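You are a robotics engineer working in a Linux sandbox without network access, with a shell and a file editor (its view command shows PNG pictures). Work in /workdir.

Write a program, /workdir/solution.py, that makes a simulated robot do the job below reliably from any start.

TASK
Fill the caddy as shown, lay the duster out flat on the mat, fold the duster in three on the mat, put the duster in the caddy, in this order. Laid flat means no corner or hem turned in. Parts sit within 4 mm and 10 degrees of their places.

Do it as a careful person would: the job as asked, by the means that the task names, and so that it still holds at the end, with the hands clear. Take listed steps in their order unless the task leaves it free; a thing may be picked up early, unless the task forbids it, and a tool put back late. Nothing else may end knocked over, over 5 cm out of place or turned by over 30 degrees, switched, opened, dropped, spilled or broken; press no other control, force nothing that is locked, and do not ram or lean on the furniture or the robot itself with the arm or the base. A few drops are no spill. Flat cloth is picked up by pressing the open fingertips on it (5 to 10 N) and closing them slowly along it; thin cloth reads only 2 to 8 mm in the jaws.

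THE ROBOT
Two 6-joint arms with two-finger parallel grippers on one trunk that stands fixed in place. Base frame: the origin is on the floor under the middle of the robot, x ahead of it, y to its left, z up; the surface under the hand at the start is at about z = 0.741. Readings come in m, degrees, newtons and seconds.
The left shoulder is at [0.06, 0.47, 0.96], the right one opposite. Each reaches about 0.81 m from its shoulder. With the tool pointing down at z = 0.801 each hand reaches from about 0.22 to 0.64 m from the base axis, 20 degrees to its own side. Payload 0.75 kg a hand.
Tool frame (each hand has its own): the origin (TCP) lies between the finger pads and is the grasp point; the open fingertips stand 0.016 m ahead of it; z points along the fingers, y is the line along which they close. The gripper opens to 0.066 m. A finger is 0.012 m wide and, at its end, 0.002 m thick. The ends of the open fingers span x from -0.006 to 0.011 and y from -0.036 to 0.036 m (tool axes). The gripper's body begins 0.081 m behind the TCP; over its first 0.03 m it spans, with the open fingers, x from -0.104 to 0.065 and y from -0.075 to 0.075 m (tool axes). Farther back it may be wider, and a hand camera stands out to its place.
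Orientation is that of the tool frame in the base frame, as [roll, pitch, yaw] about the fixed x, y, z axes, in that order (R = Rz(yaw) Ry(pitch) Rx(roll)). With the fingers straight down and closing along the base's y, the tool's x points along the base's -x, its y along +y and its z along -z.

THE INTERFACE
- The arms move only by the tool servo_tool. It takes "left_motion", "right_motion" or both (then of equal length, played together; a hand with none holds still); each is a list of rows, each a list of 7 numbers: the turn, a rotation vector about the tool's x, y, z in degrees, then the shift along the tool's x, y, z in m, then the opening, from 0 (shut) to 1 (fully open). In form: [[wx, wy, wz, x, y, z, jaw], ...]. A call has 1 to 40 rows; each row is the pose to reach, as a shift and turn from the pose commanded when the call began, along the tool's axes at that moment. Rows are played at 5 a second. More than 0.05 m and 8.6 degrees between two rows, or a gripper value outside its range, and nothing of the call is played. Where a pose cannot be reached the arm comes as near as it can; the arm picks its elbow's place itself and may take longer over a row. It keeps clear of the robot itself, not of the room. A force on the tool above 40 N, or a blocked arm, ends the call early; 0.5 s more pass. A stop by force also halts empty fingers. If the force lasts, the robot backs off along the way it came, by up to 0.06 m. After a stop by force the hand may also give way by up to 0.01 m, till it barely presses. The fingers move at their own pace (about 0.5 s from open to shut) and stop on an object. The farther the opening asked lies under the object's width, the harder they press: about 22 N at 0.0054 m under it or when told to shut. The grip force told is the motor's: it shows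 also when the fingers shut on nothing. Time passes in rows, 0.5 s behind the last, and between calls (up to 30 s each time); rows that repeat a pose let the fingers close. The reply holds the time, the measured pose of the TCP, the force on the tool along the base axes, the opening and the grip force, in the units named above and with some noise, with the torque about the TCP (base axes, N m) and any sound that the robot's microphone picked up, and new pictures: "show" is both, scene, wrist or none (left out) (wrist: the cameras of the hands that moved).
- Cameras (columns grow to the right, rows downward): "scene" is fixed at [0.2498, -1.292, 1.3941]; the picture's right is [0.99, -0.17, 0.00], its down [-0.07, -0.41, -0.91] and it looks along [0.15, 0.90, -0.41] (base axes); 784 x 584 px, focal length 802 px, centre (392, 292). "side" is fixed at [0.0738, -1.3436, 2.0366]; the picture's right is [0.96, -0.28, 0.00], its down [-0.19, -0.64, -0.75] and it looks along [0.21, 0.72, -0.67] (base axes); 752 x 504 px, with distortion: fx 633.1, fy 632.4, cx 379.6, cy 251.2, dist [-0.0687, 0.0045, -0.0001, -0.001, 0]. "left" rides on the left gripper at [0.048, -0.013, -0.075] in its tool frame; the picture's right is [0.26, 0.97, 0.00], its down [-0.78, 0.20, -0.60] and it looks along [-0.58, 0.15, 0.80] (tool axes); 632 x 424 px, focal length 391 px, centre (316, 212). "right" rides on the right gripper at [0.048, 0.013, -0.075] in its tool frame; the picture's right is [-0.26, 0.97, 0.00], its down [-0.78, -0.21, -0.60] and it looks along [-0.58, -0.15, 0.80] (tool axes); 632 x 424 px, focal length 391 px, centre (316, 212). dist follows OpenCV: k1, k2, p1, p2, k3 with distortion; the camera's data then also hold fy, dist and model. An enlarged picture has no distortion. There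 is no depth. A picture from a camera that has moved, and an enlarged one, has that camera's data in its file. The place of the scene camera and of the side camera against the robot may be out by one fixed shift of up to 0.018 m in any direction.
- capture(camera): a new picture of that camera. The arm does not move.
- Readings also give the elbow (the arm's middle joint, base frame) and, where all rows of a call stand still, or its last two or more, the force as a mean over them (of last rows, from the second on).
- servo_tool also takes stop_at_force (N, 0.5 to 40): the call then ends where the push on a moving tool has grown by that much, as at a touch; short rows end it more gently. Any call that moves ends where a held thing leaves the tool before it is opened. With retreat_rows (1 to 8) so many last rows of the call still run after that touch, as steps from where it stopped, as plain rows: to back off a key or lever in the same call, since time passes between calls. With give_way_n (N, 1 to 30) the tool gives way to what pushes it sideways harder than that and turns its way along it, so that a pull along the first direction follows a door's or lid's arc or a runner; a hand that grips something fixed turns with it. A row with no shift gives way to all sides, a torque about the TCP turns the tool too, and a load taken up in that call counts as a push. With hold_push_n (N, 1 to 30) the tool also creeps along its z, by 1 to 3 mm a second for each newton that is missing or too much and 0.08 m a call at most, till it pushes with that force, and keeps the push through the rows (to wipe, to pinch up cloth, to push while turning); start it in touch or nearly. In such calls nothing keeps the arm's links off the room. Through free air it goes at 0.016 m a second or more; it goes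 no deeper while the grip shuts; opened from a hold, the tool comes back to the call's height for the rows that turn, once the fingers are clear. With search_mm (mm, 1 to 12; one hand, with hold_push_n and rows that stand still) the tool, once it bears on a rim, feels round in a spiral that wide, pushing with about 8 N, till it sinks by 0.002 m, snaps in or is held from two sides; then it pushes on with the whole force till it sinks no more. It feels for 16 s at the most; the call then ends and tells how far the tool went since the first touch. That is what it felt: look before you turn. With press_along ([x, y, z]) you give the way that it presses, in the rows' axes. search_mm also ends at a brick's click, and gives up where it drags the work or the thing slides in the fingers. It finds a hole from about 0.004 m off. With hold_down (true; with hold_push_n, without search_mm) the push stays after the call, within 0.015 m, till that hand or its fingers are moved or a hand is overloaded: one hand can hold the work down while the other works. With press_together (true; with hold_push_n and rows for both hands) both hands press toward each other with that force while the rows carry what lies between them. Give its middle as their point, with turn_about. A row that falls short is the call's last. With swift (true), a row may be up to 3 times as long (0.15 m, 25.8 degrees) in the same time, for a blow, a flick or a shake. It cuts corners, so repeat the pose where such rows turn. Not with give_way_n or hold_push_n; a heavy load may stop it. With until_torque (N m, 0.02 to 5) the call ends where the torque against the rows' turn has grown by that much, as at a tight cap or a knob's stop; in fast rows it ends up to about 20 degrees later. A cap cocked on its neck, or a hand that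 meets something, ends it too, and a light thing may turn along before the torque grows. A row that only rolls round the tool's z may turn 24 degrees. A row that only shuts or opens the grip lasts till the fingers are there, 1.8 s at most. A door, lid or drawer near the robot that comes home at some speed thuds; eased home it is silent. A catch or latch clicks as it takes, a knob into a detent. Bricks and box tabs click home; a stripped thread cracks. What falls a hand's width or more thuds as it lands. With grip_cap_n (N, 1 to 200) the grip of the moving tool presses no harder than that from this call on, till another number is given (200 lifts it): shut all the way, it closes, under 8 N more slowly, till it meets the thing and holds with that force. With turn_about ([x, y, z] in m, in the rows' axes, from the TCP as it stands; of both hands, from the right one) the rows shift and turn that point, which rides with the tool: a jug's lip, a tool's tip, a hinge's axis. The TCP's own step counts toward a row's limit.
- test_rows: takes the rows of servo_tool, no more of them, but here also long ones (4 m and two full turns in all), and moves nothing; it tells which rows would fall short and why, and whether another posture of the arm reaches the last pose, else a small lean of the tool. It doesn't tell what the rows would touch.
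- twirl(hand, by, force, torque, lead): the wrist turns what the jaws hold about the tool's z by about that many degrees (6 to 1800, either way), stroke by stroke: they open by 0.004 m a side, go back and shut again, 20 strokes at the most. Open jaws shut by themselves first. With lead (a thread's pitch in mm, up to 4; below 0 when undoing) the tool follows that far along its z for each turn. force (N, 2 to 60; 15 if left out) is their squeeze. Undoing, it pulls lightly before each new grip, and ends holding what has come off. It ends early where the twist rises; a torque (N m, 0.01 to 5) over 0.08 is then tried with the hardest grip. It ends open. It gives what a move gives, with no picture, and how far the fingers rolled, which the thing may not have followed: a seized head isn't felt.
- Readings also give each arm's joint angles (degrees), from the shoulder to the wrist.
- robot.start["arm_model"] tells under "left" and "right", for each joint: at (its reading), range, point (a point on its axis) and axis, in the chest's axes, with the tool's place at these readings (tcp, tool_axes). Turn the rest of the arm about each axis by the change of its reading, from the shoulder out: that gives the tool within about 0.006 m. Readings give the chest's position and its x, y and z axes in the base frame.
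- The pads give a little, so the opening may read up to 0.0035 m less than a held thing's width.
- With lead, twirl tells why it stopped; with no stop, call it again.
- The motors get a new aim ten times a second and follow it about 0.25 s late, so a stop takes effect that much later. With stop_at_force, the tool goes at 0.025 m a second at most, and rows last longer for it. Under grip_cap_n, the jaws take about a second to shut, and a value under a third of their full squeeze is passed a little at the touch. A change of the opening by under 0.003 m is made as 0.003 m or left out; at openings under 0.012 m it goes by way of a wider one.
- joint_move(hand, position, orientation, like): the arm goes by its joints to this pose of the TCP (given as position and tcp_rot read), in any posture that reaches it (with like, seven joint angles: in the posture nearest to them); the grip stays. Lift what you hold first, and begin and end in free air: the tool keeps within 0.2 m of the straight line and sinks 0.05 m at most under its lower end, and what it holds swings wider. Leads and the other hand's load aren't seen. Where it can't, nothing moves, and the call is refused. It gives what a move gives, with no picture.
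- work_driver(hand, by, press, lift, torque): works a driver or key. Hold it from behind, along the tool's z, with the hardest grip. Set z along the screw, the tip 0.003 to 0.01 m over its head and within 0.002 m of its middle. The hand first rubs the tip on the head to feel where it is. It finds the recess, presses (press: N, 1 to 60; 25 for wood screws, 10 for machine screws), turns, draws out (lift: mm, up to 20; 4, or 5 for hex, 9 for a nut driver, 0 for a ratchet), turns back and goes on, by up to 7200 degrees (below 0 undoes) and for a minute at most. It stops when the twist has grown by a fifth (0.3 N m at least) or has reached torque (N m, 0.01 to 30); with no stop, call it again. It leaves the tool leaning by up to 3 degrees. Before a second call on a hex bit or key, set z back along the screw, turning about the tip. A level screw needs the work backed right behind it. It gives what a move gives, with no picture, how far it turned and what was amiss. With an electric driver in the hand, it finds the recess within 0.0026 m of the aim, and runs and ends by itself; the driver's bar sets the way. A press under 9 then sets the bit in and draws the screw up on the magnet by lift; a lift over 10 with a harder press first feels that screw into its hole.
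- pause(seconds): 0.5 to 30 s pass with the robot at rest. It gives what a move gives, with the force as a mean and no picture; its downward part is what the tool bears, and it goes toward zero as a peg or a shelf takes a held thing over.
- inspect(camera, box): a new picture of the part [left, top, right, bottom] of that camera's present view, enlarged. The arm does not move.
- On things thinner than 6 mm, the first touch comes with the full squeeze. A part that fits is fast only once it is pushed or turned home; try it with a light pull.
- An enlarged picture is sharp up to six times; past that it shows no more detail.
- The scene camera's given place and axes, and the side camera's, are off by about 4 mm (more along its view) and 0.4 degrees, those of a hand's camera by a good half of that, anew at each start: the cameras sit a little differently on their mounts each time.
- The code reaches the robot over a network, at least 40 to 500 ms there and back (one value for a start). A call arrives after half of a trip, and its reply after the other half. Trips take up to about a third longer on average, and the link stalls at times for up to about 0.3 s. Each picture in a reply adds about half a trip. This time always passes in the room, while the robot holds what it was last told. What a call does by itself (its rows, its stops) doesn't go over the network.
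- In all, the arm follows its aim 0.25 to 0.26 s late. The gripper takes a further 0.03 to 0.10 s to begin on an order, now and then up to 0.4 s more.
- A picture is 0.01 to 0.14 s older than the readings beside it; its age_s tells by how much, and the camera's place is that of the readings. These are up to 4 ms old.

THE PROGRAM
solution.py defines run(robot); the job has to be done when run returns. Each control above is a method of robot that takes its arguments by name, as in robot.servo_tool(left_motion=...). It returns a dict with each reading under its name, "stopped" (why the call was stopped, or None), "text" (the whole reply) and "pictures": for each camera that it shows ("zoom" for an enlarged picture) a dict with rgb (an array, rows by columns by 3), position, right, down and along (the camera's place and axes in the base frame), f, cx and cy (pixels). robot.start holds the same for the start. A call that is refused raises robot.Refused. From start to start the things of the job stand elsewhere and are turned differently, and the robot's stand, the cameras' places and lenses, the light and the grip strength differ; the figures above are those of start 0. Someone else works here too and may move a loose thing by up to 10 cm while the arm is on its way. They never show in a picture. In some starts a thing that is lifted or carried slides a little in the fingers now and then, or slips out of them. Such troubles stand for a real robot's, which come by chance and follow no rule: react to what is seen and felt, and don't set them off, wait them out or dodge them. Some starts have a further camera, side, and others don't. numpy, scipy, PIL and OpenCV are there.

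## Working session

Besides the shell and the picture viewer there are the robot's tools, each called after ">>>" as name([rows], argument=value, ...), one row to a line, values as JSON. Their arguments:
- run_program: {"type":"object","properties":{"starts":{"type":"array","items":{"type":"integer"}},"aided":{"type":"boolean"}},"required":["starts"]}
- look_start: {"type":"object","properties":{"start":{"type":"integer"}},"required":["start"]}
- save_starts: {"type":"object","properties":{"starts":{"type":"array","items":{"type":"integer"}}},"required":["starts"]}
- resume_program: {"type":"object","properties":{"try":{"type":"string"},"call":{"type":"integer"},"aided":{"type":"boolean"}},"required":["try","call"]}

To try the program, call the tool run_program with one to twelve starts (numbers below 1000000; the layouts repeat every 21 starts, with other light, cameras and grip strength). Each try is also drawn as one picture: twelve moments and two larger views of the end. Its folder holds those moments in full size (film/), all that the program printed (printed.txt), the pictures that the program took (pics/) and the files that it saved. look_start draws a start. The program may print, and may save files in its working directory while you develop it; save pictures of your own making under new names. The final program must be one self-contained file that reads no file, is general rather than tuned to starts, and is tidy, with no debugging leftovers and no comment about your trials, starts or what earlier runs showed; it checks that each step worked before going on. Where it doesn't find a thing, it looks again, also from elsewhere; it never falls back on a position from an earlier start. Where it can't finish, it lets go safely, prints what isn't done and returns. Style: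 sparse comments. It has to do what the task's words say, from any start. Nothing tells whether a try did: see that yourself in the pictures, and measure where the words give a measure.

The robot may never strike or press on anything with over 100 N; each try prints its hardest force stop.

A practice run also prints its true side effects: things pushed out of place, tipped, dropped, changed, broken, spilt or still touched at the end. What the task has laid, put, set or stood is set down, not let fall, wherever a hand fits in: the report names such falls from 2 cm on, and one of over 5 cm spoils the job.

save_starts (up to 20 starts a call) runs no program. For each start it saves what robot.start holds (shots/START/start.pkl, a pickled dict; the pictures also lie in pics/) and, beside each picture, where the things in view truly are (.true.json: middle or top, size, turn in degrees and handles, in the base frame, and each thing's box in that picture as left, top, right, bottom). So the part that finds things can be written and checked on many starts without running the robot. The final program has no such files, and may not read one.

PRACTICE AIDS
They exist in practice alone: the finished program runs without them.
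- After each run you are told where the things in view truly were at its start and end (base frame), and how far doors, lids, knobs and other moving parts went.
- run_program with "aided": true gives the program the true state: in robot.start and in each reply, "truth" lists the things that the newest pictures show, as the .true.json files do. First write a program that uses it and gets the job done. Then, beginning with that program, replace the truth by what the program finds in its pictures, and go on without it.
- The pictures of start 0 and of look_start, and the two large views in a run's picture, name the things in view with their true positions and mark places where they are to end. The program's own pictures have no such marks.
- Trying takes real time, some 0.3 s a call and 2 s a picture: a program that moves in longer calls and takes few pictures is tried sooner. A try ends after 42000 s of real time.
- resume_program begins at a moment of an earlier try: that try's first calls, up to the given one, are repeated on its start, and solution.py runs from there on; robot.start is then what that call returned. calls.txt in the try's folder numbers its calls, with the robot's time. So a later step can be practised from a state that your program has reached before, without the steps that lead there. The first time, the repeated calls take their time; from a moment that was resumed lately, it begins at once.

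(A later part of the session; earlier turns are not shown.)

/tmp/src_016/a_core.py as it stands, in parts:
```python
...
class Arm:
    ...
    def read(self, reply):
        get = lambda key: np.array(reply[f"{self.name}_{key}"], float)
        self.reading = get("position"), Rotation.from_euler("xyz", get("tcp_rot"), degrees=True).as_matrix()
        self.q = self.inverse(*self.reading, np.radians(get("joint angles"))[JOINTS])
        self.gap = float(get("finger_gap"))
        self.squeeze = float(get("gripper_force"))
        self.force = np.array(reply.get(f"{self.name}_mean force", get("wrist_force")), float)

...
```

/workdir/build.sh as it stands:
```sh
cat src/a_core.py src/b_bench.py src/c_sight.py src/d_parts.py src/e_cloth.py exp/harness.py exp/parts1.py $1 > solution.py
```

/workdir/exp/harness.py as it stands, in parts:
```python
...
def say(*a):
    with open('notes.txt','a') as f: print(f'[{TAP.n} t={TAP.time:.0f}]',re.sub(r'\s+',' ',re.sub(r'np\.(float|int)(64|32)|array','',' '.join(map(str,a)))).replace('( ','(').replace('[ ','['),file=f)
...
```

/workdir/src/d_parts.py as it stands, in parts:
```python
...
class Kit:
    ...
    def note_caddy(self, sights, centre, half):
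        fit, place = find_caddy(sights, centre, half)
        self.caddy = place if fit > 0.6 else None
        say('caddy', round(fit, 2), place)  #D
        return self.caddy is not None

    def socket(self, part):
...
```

```bash
cd /workdir && python3 - <<'E'
s=open('src/d_parts.py').read()
s=s.replace('''        self.caddy = place if fit > 0.6 else None
        say('caddy', round(fit, 2), place)  #D
        return self.caddy is not None
''','''        say('caddy', round(fit, 2), place, self.caddy)  #D
        if fit > 0.45:
            self.caddy = place
        return fit > 0.45
''')
open('src/d_parts.py','w').write(s)
E
sh build.sh exp/e13.py && (python3 exp/mock.py runs/014_start19 19 & python3 exp/mock.py runs/013_start16 39; wait); grep -h "caddy 0\|MISHAP\|FAILED\|corner" /tmp/mock/x_start39/notes.txt | grep -v local| tail -12 | cut -c1-200; ls runs | tail -30 | tr '\n' ' '
```

```text
[416 t=522] end duster [[0.44, 0.455, 0.74], [0.43, 0.176, 0.744], [0.714, 0.167, 0.741], [0.718, 0.447, 0.741]] 1.0 0.746
[416 t=522] end
 calls 398 shots 63 sim 522 cpu 15
[415 t=530] end duster [[0.513, 0.531, 0.741], [0.562, 0.31, 0.746], [0.733, 0.361, 0.742], [0.726, 0.53, 0.742]] 0.51 0.786
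[415 t=530] end
 calls 397 shots 65 sim 530 cpu 16
[18 t=22] caddy 0.87 [0.535 -0.3003 0.77 4.9 ] None
[347 t=417] caddy 0.58 [0.5345 -0.3019 0.77 5. ] [0.535 -0.3017 0.77 5.1 ]
[351 t=422] corner [0.5624 0.3099] 61 [(([-0. , 0.001]), 60)]
[364 t=444] corner [0.4448 0.1692] -45 [(([0.001, 0. ]), -44)]
[365 t=444] corner [0.4448 -0.0893] 45 [(([0.001, -0.001]), 46)]
[379 t=470] corner [0.3755 0.1397] -46 [(([0.001, -0.001]), -45)]
[380 t=470] corner [0.3749 -0.1394] 45 [(([0.002, -0. ]), 47)]
014_start22 014_start23 014_start40 014_start6 014_start61 014_start82 015_start1 015_start13 015_start16 015_start17 015_start19 015_start2 015_start20 015_start21 015_start3 015_start4 015_start40 015_start6 016_start0 016_start1 016_start10 016_start13 016_start16 016_start19 016_start22 016_start25 016_start34 016_start36 016_start37 016_start39 
```

>>> run_program(starts=[42,43,44,45,46,47,48,49,50,51,58,59], aided=true)

```text
start 42: the program ran to its end; ended at 586 s after 467 calls; force stops 0; side effects: none; picture: runs/017_start42/film.png
truly, at the start (base frame, m): caddy middle [0.471, -0.412, 0.755], turned -93.0 degrees; beeswax tin middle [0.324, 0.375, 0.757], turned -14.0 degrees; cork rubbing block middle [0.424, 0.381, 0.758], turned 55.0 degrees; pale filler stick middle [0.43, 0.326, 0.765], turned -123.0 degrees; dark filler stick middle [0.293, 0.109, 0.765], turned 13.0 degrees; small oil bottle middle [0.322, 0.284, 0.781], turned -58.0 degrees; duster middle [0.59, 0.303, 0.742], its own corners [[0.45, 0.453, 0.74], [0.44, 0.173, 0.744], [0.722, 0.158, 0.741], [0.733, 0.436, 0.743]], 100% lying open; mat top [0.49, -0.035, 0.743], turned -90.0 degrees; caddy top [0.469, -0.444, 0.746], turned -93.0 degrees
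truly, at the end (base frame, m): caddy middle [0.442, -0.426, 0.755], turned -92.0 degrees; beeswax tin middle [0.324, -0.354, 0.771], turned -114.0 degrees; cork rubbing block middle [0.391, -0.356, 0.772], turned -92.0 degrees; pale filler stick middle [0.448, -0.358, 0.779], turned 171.0 degrees; dark filler stick middle [0.498, -0.36, 0.779], turned -46.0 degrees; small oil bottle middle [0.562, -0.361, 0.795], turned -140.0 degrees; duster middle [0.451, -0.449, 0.753], its own corners [[0.573, -0.399, 0.761], [0.317, -0.415, 0.764], [0.371, -0.483, 0.747], [0.522, -0.403, 0.751]], 35% lying open; mat top [0.49, -0.035, 0.743], turned -90.0 degrees; caddy top [0.441, -0.458, 0.746], turned -92.0 degrees; forked post middle [0.38, -0.611, 0.75], turned 0.0 degrees; model slat middle [0.548, -0.55, 0.745], turned 0.0 degrees; model leg middle [0.36, -0.717, 0.768], turned -93.0 degrees; crest rail middle [0.548, -0.606, 0.747], turned 0.0 degrees

start 43: the program ran to its end; ended at 678 s after 520 calls; force stops 0; side effects: none; picture: runs/017_start43/film.png
truly, at the start (base frame, m): caddy middle [0.428, -0.366, 0.755], turned -91.0 degrees; beeswax tin middle [0.372, 0.317, 0.757], turned -152.0 degrees; cork rubbing block middle [0.358, 0.399, 0.758], turned 89.0 degrees; pale filler stick middle [0.318, 0.439, 0.765], turned 110.0 degrees; dark filler stick middle [0.273, 0.319, 0.765], turned -7.0 degrees; small oil bottle middle [0.281, 0.382, 0.781], turned -141.0 degrees; duster middle [0.534, 0.378, 0.752], its own corners [[0.413, 0.481, 0.741], [0.462, 0.26, 0.746], [0.633, 0.311, 0.742], [0.626, 0.48, 0.742]], 51% lying open; mat top [0.44, 0.015, 0.743], turned -90.0 degrees; caddy top [0.428, -0.398, 0.746], turned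 -91.0 degrees; leaflet middle [0.769, 0.22, 0.873], turned -90.0 degrees
truly, at the end (base frame, m): caddy middle [0.385, -0.392, 0.755], turned -83.0 degrees; beeswax tin middle [0.258, -0.339, 0.771], turned 122.0 degrees; cork rubbing block middle [0.325, -0.331, 0.772], turned -83.0 degrees; pale filler stick middle [0.38, -0.324, 0.779], turned -1.0 degrees; dark filler stick middle [0.43, -0.318, 0.779], turned -92.0 degrees; small oil bottle middle [0.494, -0.31, 0.795], turned 126.0 degrees; duster middle [0.402, -0.411, 0.754], its own corners [[0.517, -0.346, 0.759], [0.261, -0.396, 0.769], [0.291, -0.471, 0.747], [0.456, -0.352, 0.746]], 34% lying open; mat top [0.44, 0.015, 0.743], turned -90.0 degrees; caddy top [0.389, -0.424, 0.746], turned -83.0 degrees; forked post middle [0.33, -0.561, 0.75], turned 0.0 degrees; model slat middle [0.498, -0.5, 0.745], turned 0.0 degrees; model leg middle [0.31, -0.667, 0.768], turned -93.0 degrees; crest rail middle [0.498, -0.556, 0.747], turned 0.0 degrees; cherry plank middle [0.498, -0.61, 0.752], turned 0.0 degrees
the pale stick did not go in

start 44: the program ran to its end; ended at 493 s after 417 calls; force stops 0; side effects: none; picture: runs/017_start44/film.png
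truly, at the start (base frame, m): caddy middle [0.431, -0.354, 0.755], turned -91.0 degrees; beeswax tin middle [0.295, 0.369, 0.757], turned -100.0 degrees; cork rubbing block middle [0.305, 0.453, 0.758], turned -177.0 degrees; pale filler stick middle [0.378, 0.318, 0.765], turned 72.0 degrees; dark filler stick middle [0.311, 0.298, 0.765], turned 113.0 degrees; small oil bottle middle [0.364, 0.408, 0.781], turned 61.0 degrees; duster middle [0.534, 0.378, 0.752], its own corners [[0.413, 0.481, 0.741], [0.462, 0.26, 0.746], [0.633, 0.311, 0.742], [0.626, 0.48, 0.742]], 51% lying open; mat top [0.44, 0.015, 0.743], turned -90.0 degrees; caddy top [0.431, -0.386, 0.746], turned -91.0 degrees; leaflet middle [0.769, 0.22, 0.873], turned -90.0 degrees
truly, at the end (base frame, m): caddy middle [0.42, -0.37, 0.755], turned -88.0 degrees; beeswax tin middle [0.298, -0.306, 0.771], turned 161.0 degrees; cork rubbing block middle [0.366, -0.304, 0.772], turned 91.0 degrees; pale filler stick middle [0.422, -0.302, 0.779], turned -24.0 degrees; dark filler stick middle [0.472, -0.3, 0.779], turned 29.0 degrees; small oil bottle middle [0.536, -0.299, 0.795], turned -44.0 degrees; duster middle [0.43, -0.386, 0.753], its own corners [[0.541, -0.328, 0.776], [0.29, -0.363, 0.762], [0.32, -0.422, 0.747], [0.486, -0.337, 0.747]], 36% lying open; mat top [0.44, 0.015, 0.743], turned -90.0 degrees; caddy top [0.421, -0.402, 0.746], turned -88.0 degrees; forked post middle [0.33, -0.561, 0.75], turned 0.0 degrees; model slat middle [0.498, -0.5, 0.745], turned 0.0 degrees; crest rail middle [0.498, -0.556, 0.747], turned 0.0 degrees; cherry plank middle [0.498, -0.61, 0.752], turned 0.0 degrees; model leg middle [0.31, -0.667, 0.768], turned -93.0 degrees; dark plank middle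 [0.498, -0.653, 0.752], turned 0.0 degrees

start 45: the program ran to its end; ended at 588 s after 449 calls; force stops 1, the hardest at 40 N; side effects: none; picture: runs/017_start45/film.png
truly, at the start (base frame, m): caddy middle [0.426, -0.35, 0.755], turned -87.0 degrees; beeswax tin middle [0.327, 0.357, 0.757], turned -75.0 degrees; cork rubbing block middle [0.395, 0.435, 0.758], turned 137.0 degrees; pale filler stick middle [0.427, 0.337, 0.765], turned 91.0 degrees; dark filler stick middle [0.429, 0.278, 0.765], turned -4.0 degrees; small oil bottle middle [0.274, 0.291, 0.781], turned 145.0 degrees; duster middle [0.534, 0.378, 0.752], its own corners [[0.413, 0.481, 0.741], [0.462, 0.261, 0.746], [0.633, 0.311, 0.742], [0.626, 0.48, 0.742]], 51% lying open; mat top [0.44, 0.015, 0.743], turned -90.0 degrees; caddy top [0.427, -0.382, 0.746], turned -87.0 degrees
truly, at the end (base frame, m): caddy middle [0.409, -0.365, 0.755], turned -85.0 degrees; beeswax tin middle [0.282, -0.307, 0.771], turned -168.0 degrees; cork rubbing block middle [0.351, -0.302, 0.772], turned 94.0 degrees; pale filler stick middle [0.407, -0.297, 0.779], turned -4.0 degrees; dark filler stick middle [0.457, -0.293, 0.779], turned -94.0 degrees; small oil bottle middle [0.521, -0.287, 0.795], turned 70.0 degrees; duster middle [0.5, 0.011, 0.746], its own corners [[0.454, 0.136, 0.756], [0.471, -0.121, 0.755], [0.549, -0.118, 0.744], [0.528, 0.158, 0.744]], 37% lying open; mat top [0.44, 0.015, 0.743], turned -90.0 degrees; caddy top [0.411, -0.397, 0.746], turned -85.0 degrees; leaflet middle [0.777, -0.269, 0.873], turned -101.0 degrees; model slat middle [0.498, -0.5, 0.745], turned 0.0 degrees; leaflet middle [0.769, 0.22, 0.873], turned -90.0 degrees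; crest rail middle [0.498, -0.556, 0.747], turned 0.0 degrees
the cork block is not where it was
crash

start 46: the program ran to its end; ended at 1140 s after 779 calls; force stops 0; side effects: none; picture: runs/017_start46/film.png
truly, at the start (base frame, m): caddy middle [0.515, -0.253, 0.755], turned -85.0 degrees; beeswax tin middle [0.365, 0.569, 0.757], turned -173.0 degrees; cork rubbing block middle [0.443, 0.508, 0.759], turned -127.0 degrees; pale filler stick middle [0.425, 0.432, 0.765], turned 39.0 degrees; dark filler stick middle [0.289, 0.3, 0.765], turned -56.0 degrees; small oil bottle middle [0.354, 0.451, 0.781], turned 31.0 degrees; duster middle [0.579, 0.453, 0.741], its own corners [[0.43, 0.59, 0.741], [0.438, 0.312, 0.744], [0.721, 0.32, 0.741], [0.71, 0.599, 0.741]], 100% lying open; mat top [0.49, 0.115, 0.743], turned -90.0 degrees; caddy top [0.518, -0.285, 0.746], turned -85.0 degrees
truly, at the end (base frame, m): caddy middle [0.476, -0.295, 0.755], turned -78.0 degrees; beeswax tin middle [0.343, -0.254, 0.771], turned 60.0 degrees; cork rubbing block middle [0.41, -0.239, 0.772], turned 102.0 degrees; pale filler stick middle [0.465, -0.228, 0.779], turned -67.0 degrees; dark filler stick middle [0.514, -0.217, 0.779], turned -124.0 degrees; small oil bottle middle [0.577, -0.204, 0.795], turned -69.0 degrees; duster middle [0.484, -0.305, 0.763], its own corners [[0.578, -0.325, 0.75], [0.402, -0.362, 0.754], [0.485, -0.391, 0.747], [0.556, -0.282, 0.746]], 36% lying open; mat top [0.49, 0.115, 0.743], turned -90.0 degrees; caddy top [0.482, -0.327, 0.746], turned -78.0 degrees; forked post middle [0.383, -0.478, 0.75], turned 0.0 degrees; model slat middle [0.548, -0.405, 0.745], turned 4.0 degrees; crest rail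 middle [0.548, -0.456, 0.747], turned 0.0 degrees; model leg middle [0.36, -0.567, 0.768], turned -93.0 degrees; cherry plank middle [0.548, -0.51, 0.752], turned 0.0 degrees; dark plank middle [0.548, -0.553, 0.752], turned 0.0 degrees; model leg middle [0.368, -0.633, 0.768], turned -88.0 degrees
the dark stick did not go in
the cork block did not go in
the beeswax tin did not go in

start 47: the program ran to its end; ended at 627 s after 450 calls; force stops 0; side effects: none; picture: runs/017_start47/film.png
truly, at the start (base frame, m): caddy middle [0.456, -0.353, 0.755], turned -90.0 degrees; beeswax tin middle [0.279, 0.394, 0.757], turned -93.0 degrees; cork rubbing block middle [0.391, 0.412, 0.758], turned -155.0 degrees; pale filler stick middle [0.342, 0.356, 0.765], turned -103.0 degrees; dark filler stick middle [0.369, 0.461, 0.765], turned 94.0 degrees; small oil bottle middle [0.395, 0.309, 0.781], turned 165.0 degrees; duster middle [0.539, 0.307, 0.743], its own corners [[0.41, 0.464, 0.741], [0.379, 0.205, 0.744], [0.656, 0.151, 0.741], [0.681, 0.429, 0.762]], 98% lying open; mat top [0.44, 0.015, 0.743], turned -90.0 degrees; caddy top [0.456, -0.385, 0.746], turned -90.0 degrees
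truly, at the end (base frame, m): caddy middle [0.425, -0.368, 0.755], turned -86.0 degrees; beeswax tin middle [0.3, -0.308, 0.771], turned 174.0 degrees; cork rubbing block middle [0.368, -0.303, 0.772], turned 94.0 degrees; pale filler stick middle [0.424, -0.3, 0.779], turned 158.0 degrees; dark filler stick middle [0.474, -0.296, 0.779], turned 31.0 degrees; small oil bottle middle [0.538, -0.292, 0.795], turned 73.0 degrees; duster middle [0.43, 0.059, 0.744], its own corners [[0.235, 0.12, 0.744], [0.368, -0.11, 0.758], [0.614, -0.004, 0.744], [0.489, 0.246, 0.744]], 100% lying open; mat top [0.44, 0.015, 0.743], turned -90.0 degrees; caddy top [0.427, -0.4, 0.746], turned -86.0 degrees
crash

start 48: the program ran to its end; ended at 688 s after 581 calls; force stops 0; side effects: none; picture: runs/017_start48/film.png
truly, at the start (base frame, m): caddy middle [0.456, -0.354, 0.755], turned -86.0 degrees; beeswax tin middle [0.359, 0.306, 0.757], turned 98.0 degrees; cork rubbing block middle [0.376, 0.382, 0.758], turned -84.0 degrees; pale filler stick middle [0.285, 0.343, 0.765], turned -25.0 degrees; dark filler stick middle [0.299, 0.466, 0.765], turned -80.0 degrees; small oil bottle middle [0.31, 0.399, 0.781], turned 162.0 degrees; duster middle [0.534, 0.378, 0.752], its own corners [[0.413, 0.481, 0.741], [0.462, 0.26, 0.746], [0.633, 0.311, 0.742], [0.626, 0.48, 0.742]], 51% lying open; mat top [0.44, 0.015, 0.743], turned -90.0 degrees; caddy top [0.459, -0.386, 0.746], turned -86.0 degrees; leaflet middle [0.769, 0.22, 0.873], turned -90.0 degrees
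truly, at the end (base frame, m): caddy middle [0.415, -0.385, 0.755], turned -81.0 degrees; beeswax tin middle [0.286, -0.335, 0.771], turned 17.0 degrees; cork rubbing block middle [0.353, -0.325, 0.772], turned 98.0 degrees; pale filler stick middle [0.408, -0.317, 0.779], turned -108.0 degrees; dark filler stick middle [0.458, -0.309, 0.779], turned 162.0 degrees; small oil bottle middle [0.521, -0.299, 0.795], turned 72.0 degrees; duster middle [0.422, -0.415, 0.758], its own corners [[0.528, -0.368, 0.753], [0.294, -0.418, 0.771], [0.356, -0.401, 0.747], [0.535, -0.366, 0.747]], 38% lying open; mat top [0.44, 0.015, 0.743], turned -90.0 degrees; caddy top [0.419, -0.417, 0.746], turned -81.0 degrees; forked post middle [0.33, -0.561, 0.75], turned 0.0 degrees; model slat middle [0.498, -0.5, 0.745], turned 0.0 degrees; crest rail middle [0.498, -0.556, 0.747], turned 0.0 degrees; model leg middle [0.31, -0.667, 0.768], turned -93.0 degrees; cherry plank middle [0.498, -0.61, 0.752], turned 0.0 degrees
the dark stick did not go in
the pale stick did not go in

start 49: the program ran to its end; ended at 747 s after 515 calls; force stops 0; side effects: none; picture: runs/017_start49/film.png
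truly, at the start (base frame, m): caddy middle [0.496, -0.408, 0.755], turned -93.0 degrees; beeswax tin middle [0.381, 0.387, 0.757], turned -91.0 degrees; cork rubbing block middle [0.36, 0.285, 0.758], turned 118.0 degrees; pale filler stick middle [0.292, 0.396, 0.765], turned -83.0 degrees; dark filler stick middle [0.29, 0.168, 0.765], turned 0.0 degrees; small oil bottle middle [0.432, 0.257, 0.781], turned 108.0 degrees; duster middle [0.586, 0.304, 0.741], its own corners [[0.438, 0.448, 0.741], [0.442, 0.167, 0.744], [0.724, 0.168, 0.749], [0.72, 0.446, 0.741]], 100% lying open; mat top [0.49, -0.035, 0.743], turned -90.0 degrees; caddy top [0.495, -0.44, 0.746], turned -93.0 degrees
truly, at the end (base frame, m): caddy middle [0.466, -0.422, 0.755], turned -90.0 degrees; beeswax tin middle [0.346, -0.352, 0.771], turned 164.0 degrees; cork rubbing block middle [0.415, -0.353, 0.772], turned 89.0 degrees; pale filler stick middle [0.471, -0.353, 0.779], turned 174.0 degrees; dark filler stick middle [0.52, -0.354, 0.779], turned -64.0 degrees; small oil bottle middle [0.584, -0.355, 0.795], turned 20.0 degrees; duster middle [0.468, -0.46, 0.757], its own corners [[0.545, -0.405, 0.775], [0.342, -0.398, 0.758], [0.428, -0.468, 0.763], [0.537, -0.424, 0.747]], 35% lying open; mat top [0.49, -0.035, 0.743], turned -90.0 degrees; caddy top [0.466, -0.454, 0.746], turned -90.0 degrees; forked post middle [0.38, -0.611, 0.75], turned 0.0 degrees; model slat middle [0.548, -0.55, 0.745], turned 0.0 degrees; model leg middle [0.36, -0.717, 0.768], turned -93.0 degrees; crest rail middle [0.548, -0.606, 0.747], turned 0.0 degrees; cherry plank middle [0.548, -0.66, 0.752], turned 0.0 degrees; model leg middle [0.368, -0.783, 0.768], turned -88.0 degrees; dark plank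 middle [0.548, -0.703, 0.752], turned 0.0 degrees
the dark stick did not go in

start 50: the program ran to its end; ended at 624 s after 427 calls; force stops 0; side effects: none; picture: runs/017_start50/film.png
truly, at the start (base frame, m): caddy middle [0.505, -0.398, 0.755], turned -86.0 degrees; beeswax tin middle [0.38, 0.347, 0.757], turned 128.0 degrees; cork rubbing block middle [0.432, 0.261, 0.758], turned -134.0 degrees; pale filler stick middle [0.302, 0.279, 0.765], turned -65.0 degrees; dark filler stick middle [0.29, 0.338, 0.765], turned -124.0 degrees; small oil bottle middle [0.353, 0.263, 0.781], turned 6.0 degrees; duster middle [0.589, 0.292, 0.742], its own corners [[0.454, 0.446, 0.741], [0.434, 0.176, 0.744], [0.714, 0.142, 0.741], [0.734, 0.42, 0.746]], 100% lying open; mat top [0.49, -0.035, 0.743], turned -90.0 degrees; caddy top [0.507, -0.43, 0.746], turned -86.0 degrees
truly, at the end (base frame, m): caddy middle [0.493, -0.417, 0.755], turned -85.0 degrees; beeswax tin middle [0.368, -0.359, 0.771], turned 36.0 degrees; cork rubbing block middle [0.435, -0.353, 0.772], turned 95.0 degrees; pale filler stick middle [0.491, -0.348, 0.779], turned -142.0 degrees; dark filler stick middle [0.541, -0.344, 0.779], turned 158.0 degrees; small oil bottle middle [0.605, -0.338, 0.795], turned -72.0 degrees; duster middle [0.517, -0.43, 0.757], its own corners [[0.591, -0.376, 0.747], [0.382, -0.417, 0.765], [0.444, -0.498, 0.747], [0.551, -0.4, 0.75]], 32% lying open; mat top [0.49, -0.035, 0.743], turned -90.0 degrees; caddy top [0.496, -0.448, 0.746], turned -85.0 degrees; forked post middle [0.38, -0.611, 0.75], turned 0.0 degrees; model slat middle [0.548, -0.55, 0.745], turned 0.0 degrees; crest rail middle [0.548, -0.606, 0.747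], turned 0.0 degrees; cherry plank middle [0.548, -0.66, 0.752], turned 0.0 degrees; model leg middle [0.36, -0.717, 0.768], turned -93.0 degrees

start 51: the program ran to its end; ended at 573 s after 487 calls; force stops 0; side effects: none; picture: runs/017_start51/film.png
truly, at the start (base frame, m): caddy middle [0.469, -0.357, 0.755], turned -96.0 degrees; beeswax tin middle [0.363, 0.351, 0.757], turned -88.0 degrees; cork rubbing block middle [0.299, 0.421, 0.758], turned -39.0 degrees; pale filler stick middle [0.404, 0.404, 0.765], turned -164.0 degrees; dark filler stick middle [0.421, 0.344, 0.765], turned 126.0 degrees; small oil bottle middle [0.269, 0.334, 0.781], turned -171.0 degrees; duster middle [0.534, 0.378, 0.752], its own corners [[0.413, 0.481, 0.741], [0.462, 0.26, 0.746], [0.633, 0.311, 0.742], [0.626, 0.48, 0.742]], 51% lying open; mat top [0.44, 0.015, 0.743], turned -90.0 degrees; caddy top [0.465, -0.389, 0.746], turned -96.0 degrees; leaflet middle [0.769, 0.22, 0.873], turned -90.0 degrees
truly, at the end (base frame, m): caddy middle [0.442, -0.377, 0.755], turned -93.0 degrees; beeswax tin middle [0.326, -0.302, 0.771], turned 168.0 degrees; cork rubbing block middle [0.394, -0.306, 0.772], turned -93.0 degrees; pale filler stick middle [0.45, -0.309, 0.779], turned 77.0 degrees; dark filler stick middle [0.499, -0.311, 0.779], turned 23.0 degrees; small oil bottle middle [0.563, -0.314, 0.795], turned 100.0 degrees; duster middle [0.534, 0.377, 0.752], its own corners [[0.413, 0.483, 0.741], [0.469, 0.255, 0.747], [0.633, 0.311, 0.742], [0.626, 0.48, 0.742]], 52% lying open; mat top [0.44, 0.015, 0.743], turned -90.0 degrees; caddy top [0.44, -0.409, 0.746], turned -93.0 degrees; leaflet middle [0.769, 0.22, 0.873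], turned -90.0 degrees; model slat middle [0.498, -0.5, 0.745], turned 0.0 degrees
the cork block is not where it was
the beeswax tin is not where it was
crash

start 58: the program ran to its end; ended at 936 s after 565 calls; force stops 0; side effects: none; picture: runs/017_start58/film.png
truly, at the start (base frame, m): caddy middle [0.535, -0.302, 0.755], turned -85.0 degrees; beeswax tin middle [0.497, 0.37, 0.757], turned 126.0 degrees; cork rubbing block middle [0.456, 0.465, 0.758], turned -60.0 degrees; pale filler stick middle [0.392, 0.466, 0.765], turned 135.0 degrees; dark filler stick middle [0.411, 0.355, 0.765], turned -60.0 degrees; small oil bottle middle [0.369, 0.41, 0.781], turned -8.0 degrees; duster middle [0.634, 0.428, 0.752], its own corners [[0.513, 0.531, 0.741], [0.562, 0.31, 0.746], [0.733, 0.361, 0.742], [0.726, 0.53, 0.742]], 51% lying open; mat top [0.54, 0.065, 0.743], turned -90.0 degrees; caddy top [0.538, -0.334, 0.746], turned -85.0 degrees
truly, at the end (base frame, m): caddy middle [0.482, -0.345, 0.755], turned -82.0 degrees; beeswax tin middle [0.354, -0.294, 0.771], turned 38.0 degrees; cork rubbing block middle [0.421, -0.285, 0.772], turned 98.0 degrees; pale filler stick middle [0.477, -0.276, 0.779], turned 35.0 degrees; dark filler stick middle [0.527, -0.269, 0.779], turned -145.0 degrees; small oil bottle middle [0.59, -0.26, 0.795], turned -91.0 degrees; duster middle [0.501, 0.004, 0.747], its own corners [[0.453, 0.134, 0.759], [0.453, -0.13, 0.758], [0.54, -0.13, 0.744], [0.535, 0.147, 0.744]], 34% lying open; mat top [0.54, 0.065, 0.743], turned -90.0 degrees; caddy top [0.487, -0.376, 0.746], turned -82.0 degrees; model slat middle [0.598, -0.451, 0.745], turned 1.0 degrees; crest rail middle [0.598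, -0.506, 0.747], turned 0.0 degrees; forked post middle [0.43, -0.513, 0.75], turned 0.0 degrees; leaflet middle [0.903, -0.201, 0.873], turned -93.0 degrees; cherry plank middle [0.598, -0.56, 0.752], turned 0.0 degrees
the dark stick did not go in
the dark stick did not go in
crash

start 59: the program ran to its end; ended at 597 s after 468 calls; force stops 0; side effects: none; picture: runs/017_start59/film.png
truly, at the start (base frame, m): caddy middle [0.494, -0.401, 0.755], turned -89.0 degrees; beeswax tin middle [0.312, 0.356, 0.757], turned 91.0 degrees; cork rubbing block middle [0.38, 0.299, 0.758], turned -93.0 degrees; pale filler stick middle [0.296, 0.048, 0.765], turned 66.0 degrees; dark filler stick middle [0.388, 0.412, 0.765], turned -123.0 degrees; small oil bottle middle [0.438, 0.292, 0.781], turned 58.0 degrees; duster middle [0.589, 0.278, 0.742], its own corners [[0.438, 0.409, 0.741], [0.449, 0.142, 0.744], [0.726, 0.147, 0.754], [0.716, 0.425, 0.741]], 100% lying open; mat top [0.49, -0.035, 0.743], turned -90.0 degrees; caddy top [0.495, -0.433, 0.746], turned -89.0 degrees
truly, at the end (base frame, m): caddy middle [0.457, -0.415, 0.755], turned -90.0 degrees; beeswax tin middle [0.336, -0.347, 0.771], turned -1.0 degrees; cork rubbing block middle [0.405, -0.347, 0.772], turned 90.0 degrees; pale filler stick middle [0.461, -0.347, 0.779], turned 3.0 degrees; dark filler stick middle [0.511, -0.346, 0.779], turned 129.0 degrees; small oil bottle middle [0.575, -0.347, 0.795], turned -31.0 degrees; duster middle [0.474, -0.44, 0.756], its own corners [[0.579, -0.389, 0.751], [0.354, -0.401, 0.763], [0.434, -0.511, 0.747], [0.501, -0.402, 0.746]], 31% lying open; mat top [0.49, -0.035, 0.743], turned -90.0 degrees; caddy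 top [0.457, -0.447, 0.746], turned -90.0 degrees; forked post middle [0.38, -0.611, 0.75], turned 0.0 degrees; model slat middle [0.548, -0.55, 0.745], turned 0.0 degrees; crest rail middle [0.548, -0.606, 0.747], turned 0.0 degrees; model leg middle [0.36, -0.717, 0.768], turned -93.0 degrees; cherry plank middle [0.548, -0.66, 0.752], turned 0.0 degrees; dark plank middle [0.548, -0.703, 0.752], turned 0.0 degrees; model leg middle [0.368, -0.783, 0.768], turned -88.0 degrees
```

```bash
cd /workdir && cat > exp/tries.py <<'E'
import sys,glob,re
for d in sorted(glob.glob(f'runs/{sys.argv[1]}_start*'),key=lambda d:int(d.split('start')[1])):
    out=[]; inj=''; cur=None
    for l in open(d+'/notes.txt'):
        w=l.split()
        if 'inject' in l: inj=f'[{w[3]},{w[4]}]'
        if ' offset ' in l and 'fit' in l:
            m=re.search(r'fit (\S+) \[(.*?)\]',l); out.append(f'| {m[1]}:{m[2].split()[0]}')
        if 'TRY' in l:
            m=re.search(r"TRY (.{6}) (\S+) (IN|OUT) (\S+)",l); t=re.search(r"'tilt', (\d+)",l)
            out.append(f"{m[1][:3]}{inj}{'+' if m[3]=='IN' else '-'}{len(re.findall(r' s[0-9]',l))}s"+(f'({t[1]}°)' if t and int(t[1])>3 else '')); inj=''
    print(d.split('start')[1],' '.join(out))
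E
python3 exp/tries.py 017
```

```text
42 | 0.17:0.6 oil[2.5,0]+1s oil+1s | 0.4:1.1 dar[-2.5,0]-5s(16°) dar-5s(15°) dar+1s(6°) | 0.58:0.9 pal[0,2.5]+2s pal+4s(4°) | 0.47:0.6 cor[0,-2.5]+1s cor+1s | 0.2:0.1 bee[2,2]+1s bee+2s
43 | 0.19:-2. oil[-2.5,0]+1s oil+3s | 0.32:-0.2 dar[0,2.5]-5s(15°) dar+2s | 0.43:0.9 pal[0,-2.5]-5s(18°) pal-5s(22°) pal-5s(22°) | 0.45:2. pal[0,-2.5]-5s(16°) pal+2s | 0.29:-0.9 cor[2,2]+1s cor+2s | 0.26:-0.7 bee[-2,-2]+3s bee+1s
44 | 0.18:0. oil[0,2.5]+1s oil+3s | 0.35:-1.6 dar[0,-2.5]+2s dar+1s | 0.32:-0.1 pal[2,2]+1s(5°) pal+1s(4°) | 0.36:-1.2 cor[-2,-2]+1s cor+1s | 0.38:0.4 bee[2.5,0]+2s bee+1s
45 | 0.22:1.8 oil[0,-2.5]+1s oil+1s | 0.33:-0.5 dar[2,2]+1s(4°) dar+2s | 0.42:1.3 pal[-2,-2]+2s(4°) pal+2s | 0.44:0.8 cor[2.5,0]+2s cor+1s | 0.32:-0.3 bee[-2.5,0]+5s bee+2s
46 | 0.12:2.7 oil[2,2]+1s oil+1s | 0.43:1.6 dar[-2,-2]+2s dar-5s(16°) dar-5s(15°) | 0.39:1.3 dar[-2,-2]-5s(17°) dar+1s(6°) | 0.42:2.1 pal[2.5,0]-5s(17°) pal+2s | 0.4:0.2 cor[-2.5,0]-5s(12°) cor-5s(14°) cor-5s(13°) | 0.41:0. cor[-2.5,0]-5s(14°) cor+4s(8°) | 0.31:0.5 bee[0,2.5]+2s bee-6s(11°) bee-3s(21°) | 0.2:2.2 bee[0,2.5]+1s bee+1s
47 | 0.14:0.9 oil[-2,-2]+1s oil+2s | 0.4:1.4 dar[2.5,0]-5s(16°) dar-5s(16°) dar+1s(6°) | 0.45:1.1 pal[-2.5,0]+2s(5°) pal-5s(18°) pal+4s(5°) | 0.35:1. cor[0,2.5]-5s(8°) cor+1s | 0.3:0.2 bee[0,-2.5]+3s bee+1s
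48 | 0.26:-1.1 oil[2.5,0]+1s oil+1s | 0.31:0.1 dar[-2.5,0]-5s(17°) dar-5s(17°) dar-5s(17°) | 0.3:0.7 dar[-2.5,0]+4s(6°) dar+2s(4°) | 0.29:1.6 pal[0,2.5]-5s(17°) pal-5s(17°) pal-5s(17°) | 0.33:2. pal[0,2.5]-5s(17°) pal+2s | 0.26:-0.6 cor[0,-2.5]+2s cor+1s | 0.27:-0.4 bee[2,2]+1s bee+1s
49 | 0.23:1.4 oil[-2.5,0]+1s oil+2s | 0.41:0.2 dar[0,2.5]+1s(4°) dar-5s(16°) dar-5s(16°) | 0.5:2.5 dar[0,2.5]+1s dar+2s | 0.4:1. pal[0,-2.5]+3s pal+1s | 0.27:-0.6 cor[2,2]+1s cor+1s | 0.37:-0.5 bee[-2,-2]+1s bee+1s
50 | 0.15:1.2 oil[0,2.5]+1s oil+1s | 0.46:1.1 dar[0,-2.5]-5s(16°) dar-5s(16°) dar+1s | 0.51:1.1 pal[2,2]+2s pal+1s | 0.45:0.3 cor[-2,-2]+1s cor+1s | 0.27:-0.1 bee[2.5,0]+1s bee+1s
51 | 0.12:0.7 oil[0,-2.5]+1s oil+3s | 0.39:1.4 dar[2,2]-5s(16°) dar+2s(6°) | 0.44:0.7 pal[-2,-2]+2s(5°) pal+2s | 0.49:0.9 cor[2.5,0]+1s cor+1s | 0.27:0. bee[-2.5,0]+1s bee+1s
58 | 0.15:-3.8 oil[2,2]+2s oil+1s | 0.37:1.4 dar[-2,-2]-5s(15°) dar-5s(16°) dar-5s(16°) | 0.35:2. dar[-2,-2]-5s(15°) dar-5s(15°) dar-5s(16°) | 0.44:2.3 dar[-2,-2]-5s(15°) dar+1s(5°) | 0.45:1.1 pal[2.5,0]+1s(4°) pal-5s(15°) pal+1s(4°) | 0.28:-0.2 cor[-2.5,0]-5s(8°) cor+1s | 0.33:1.2 bee[0,2.5]+1s bee+1s
59 | 0.2:-1. oil[-2,-2]-5s(11°) oil-5s(11°) oil+4s | 0.48:2.3 dar[2.5,0]+1s dar+1s | 0.44:0.9 pal[-2.5,0]-5s(15°) pal+2s | 0.52:-0.9 cor[0,2.5]+1s cor+2s | 0.3:0.6 bee[0,-2.5]-4s bee+2s
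```

```bash
cd /workdir && grep -h "TRY\|local caddy" runs/017_start42/notes.txt | cut -c1-700 | sed "s/('TRUE.*//" | head -24
```

```text
[47 t=63] local caddy 0.48 [1. -0.4 0. 0. ] 
[58 t=74] TRY oil bo 2.0 IN 15.7 f10(-1.3,9.0,7.3|3) f10(0.6,6.2,3.7|4) d10(-0.5,5.9,-1.1|2) d10(-1.0,6.2,-2.0|8) s10(-3.7,0.4,-6.8|1) d10(-3.3,0.3,-10.9|7) d5(-3.6,-0.4,-16.9|4) d0(-3.0,-0.8,-17.7|7) d0(-2.7,-0.8,-17.7|10) (0.754, 'tilt', 2, '')
[61 t=77] local caddy 0.48 [-1.2 -0.6 0. -0.1] 
[72 t=88] TRY oil bo 2.0 IN 15.9 f10(-2.1,8.8,10.4|4) f10(-0.5,7.0,3.5|3) d10(-1.1,6.6,-0.8|3) d10(-0.3,6.7,-3.5|5) s10(-2.9,-0.6,-7.3|1) d10(-3.1,-0.9,-10.9|4) d5(-2.6,-1.5,-17.1|4) d0(-1.9,-1.9,-17.8|8) d0(-1.4,-1.9,-17.9|11) (0.754, 'tilt', 0, '')
[105 t=126] local caddy 0.58 [-2.4 -0.6 0. -0.8] 
[121 t=147] TRY dark s 1.0 OUT 0.0 f16(-0.5,6.5,9.0|4) f16(-2.6,3.8,2.3|4) d16(-2.5,3.5,0.8|7) d16(-1.8,3.7,0.9|7) s16(-2.9,-0.6,1.1|6) d16(-3.0,-0.9,1.1|5) s16(-0.2,-0.1,0.2|6) d16(0.1,-0.3,0.1|8) s16(-0.8,-0.7,0.1|5) d16(-0.9,-0.7,0.1|6) s16(1.1,0.8,-1.8|4) d16(1.4,-0.1,-1.9|6) s16(-2.9,-0.4,-1.9|6) d16(-3.3,-0.6,-1.8|4) (0.766, 'tilt', 16, '')
[124 t=150] local caddy 0.57 [-8. -1. 0. -0.7] 
[142 t=172] TRY dark s 1.0 OUT 0.0 f16(-2.3,5.2,9.7|5) f16(-2.3,3.0,3.1|4) d16(-1.6,2.7,0.7|4) d16(-1.0,2.6,-1.1|6) d16(0.4,2.5,-2.5|5) d16(0.6,2.6,-3.5|5) s16(-1.3,-0.4,-4.6|4) d16(-1.5,-0.8,-4.7|6) s16(-0.8,0.2,-6.8|4) d16(-0.7,0.2,-6.9|9) s16(-1.9,-0.2,-7.2|6) d16(-2.0,-0.2,-7.2|6) s16(1.1,0.7,-7.6|5) d16(1.1,0.7,-7.7|9) s16(-3.2,-0.0,-7.7|4) d16(-5.6,-1.9,-8.0|6) (0.76, 'tilt', 15, '')
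[145 t=175] local caddy 0.56 [-4.8 -5.2 0. 1.2] 
[159 t=189] TRY dark s 1.0 IN 13.8 f16(-0.5,4.9,10.6|5) f16(-0.5,3.8,6.2|5) d16(-1.2,2.6,3.5|4) d16(-0.7,2.5,1.1|4) d16(-1.0,2.5,-1.7|4) d16(0.2,2.8,-3.1|5) s16(-1.5,0.7,-5.3|4) d16(-1.3,1.0,-6.6|7) d11(-0.8,0.6,-10.6|10) d5(-0.8,0.3,-14.5|4) d0(0.2,-0.5,-15.7|9) d0(0.3,-0.5,-15.8|14) (0.755, 'tilt', 6, '')
[191 t=229] local caddy 0.56 [-2.8 -0.2 0. -0.9] 
[207 t=245] TRY pale s 2.0 IN 16.7 f16(-0.9,6.5,12.5|5) f16(-0.2,2.6,7.3|4) f16(-1.3,3.6,2.8|6) d16(-0.0,4.0,1.0|4) d16(0.4,3.9,-0.3|5) d16(0.1,3.9,-0.8|4) s16(-0.7,-1.6,-2.5|4) d16(-0.4,-1.6,-2.8|6) s16(-0.2,-1.7,-5.3|4) d16(0.2,-1.4,-7.3|8) d11(1.1,-1.1,-10.8|12) d5(-0.1,-1.7,-14.9|4) d0(0.5,-1.8,-17.3|8) d0(1.2,-2.0,-17.6|12) (0.754, 'tilt', 1, '')
[210 t=248] local caddy 0.6 [-0.8 0.2 0. 0.6] 
[229 t=270] TRY pale s 2.0 IN 17.1 f16(-1.2,4.0,10.8|4) f16(2.4,3.5,8.5|6) f16(0.1,4.2,4.4|2) d16(-1.2,4.1,1.6|3) d16(-2.3,4.0,-0.7|6) d16(-1.7,4.1,-1.1|9) s16(-2.9,0.4,-0.9|5) d16(-2.9,-0.1,-0.9|5) s16(-1.6,-0.1,-2.1|4) d16(-1.3,-0.3,-2.2|8) s16(-3.0,-0.6,-2.4|6) d16(-3.2,-0.7,-2.4|6) s16(-1.7,0.2,-5.6|3) d16(-0.4,0.9,-8.0|6) d11(-1.1,0.9,-11.5|10) d5(-2.7,0.1,-16.3|4) d0(-1.8,-0.6,-18.2|11) (0.754, 'tilt', 4, '')
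[263 t=314] local caddy 0.66 [-3. -1. 0. 0.] 
[279 t=328] TRY cork b 2.0 IN 14.7 f8(-2.1,8.3,9.2|5) f8(1.6,7.4,6.6|4) d8(0.4,5.3,4.2|5) d8(-0.5,5.0,1.8|5) d8(0.4,5.4,-0.1|5) d8(0.9,5.4,-1.4|5) d8(1.1,5.3,-2.8|4) s8(-2.0,-1.4,-4.9|2) d8(-0.7,-1.0,-6.1|8) d2(-1.7,-2.1,-9.6|5) d0(-0.8,-1.6,-12.6|4) d0(-0.4,-1.2,-14.5|6) d0(-0.3,-0.7,-16.4|5) d0(-0.1,-0.8,-16.7|12) (0.754, 'tilt', 2, (-0.1))
[282 t=331] local caddy 0.65 [-2.8 -2.8 0. 1.2] 
[297 t=346] TRY cork b 2.0 IN 15.3 f8(0.1,7.3,12.3|6) f8(-1.0,6.7,9.3|5) f8(-0.5,5.9,5.8|6) d8(-1.0,6.5,2.6|5) d8(-0.4,6.6,0.3|6) d8(0.4,6.9,-2.3|5) d8(0.4,6.6,-3.5|7) s8(-0.5,-0.4,-5.3|3) d8(-1.1,-0.7,-7.0|6) d2(-0.7,-0.3,-10.8|6) d0(-1.4,-0.9,-14.8|5) d0(-1.3,-0.8,-17.1|8) d0(-1.0,-0.8,-17.3|13) (0.754, 'tilt', 0, (-0.6))
[333 t=387] local caddy 0.6 [-2. -0.2 0. 0.4] 
[347 t=400] TRY beeswa 2.0 IN 16.3 f8(-0.9,8.6,11.7|5) f8(0.2,7.6,9.5|5) f8(-0.5,6.4,6.3|6) d8(-1.9,5.5,3.2|5) d8(-1.3,5.7,-0.0|4) d8(0.1,6.2,-2.6|5) s8(-1.4,-2.5,-6.0|3) d8(-2.7,-2.9,-9.3|5) d2(-2.7,-4.0,-13.1|4) d0(-2.3,-3.5,-15.7|6) d0(-1.7,-3.3,-17.6|10) d0(-1.4,-3.2,-18.3|14) (0.754, 'tilt', 0, '')
[350 t=403] local caddy 0.59 [-1.6 -1. 0. 0.6] 
[368 t=421] TRY beeswa 2.0 IN 16.6 f8(-0.2,7.7,13.4|6) f8(0.4,5.8,10.2|6) f8(-0.5,6.3,7.6|5) f8(-0.9,7.6,4.8|5) d8(-1.1,7.7,2.8|4) d8(-0.5,7.7,1.0|6) d8(0.1,8.2,-0.7|6) d8(0.4,8.1,-2.8|6) s8(-1.1,-1.1,-4.5|4) d8(-0.8,-1.3,-5.0|6) s8(0.3,-1.0,-7.8|3) d8(0.8,-1.2,-10.1|6) d2(0.2,-0.9,-13.6|6) d0(1.0,-0.4,-17.2|5) d0(1.3,-0.7,-18.2|14) d0(1.7,-0.6,-18.6|15) (0.754, 'tilt', 0, '')
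```

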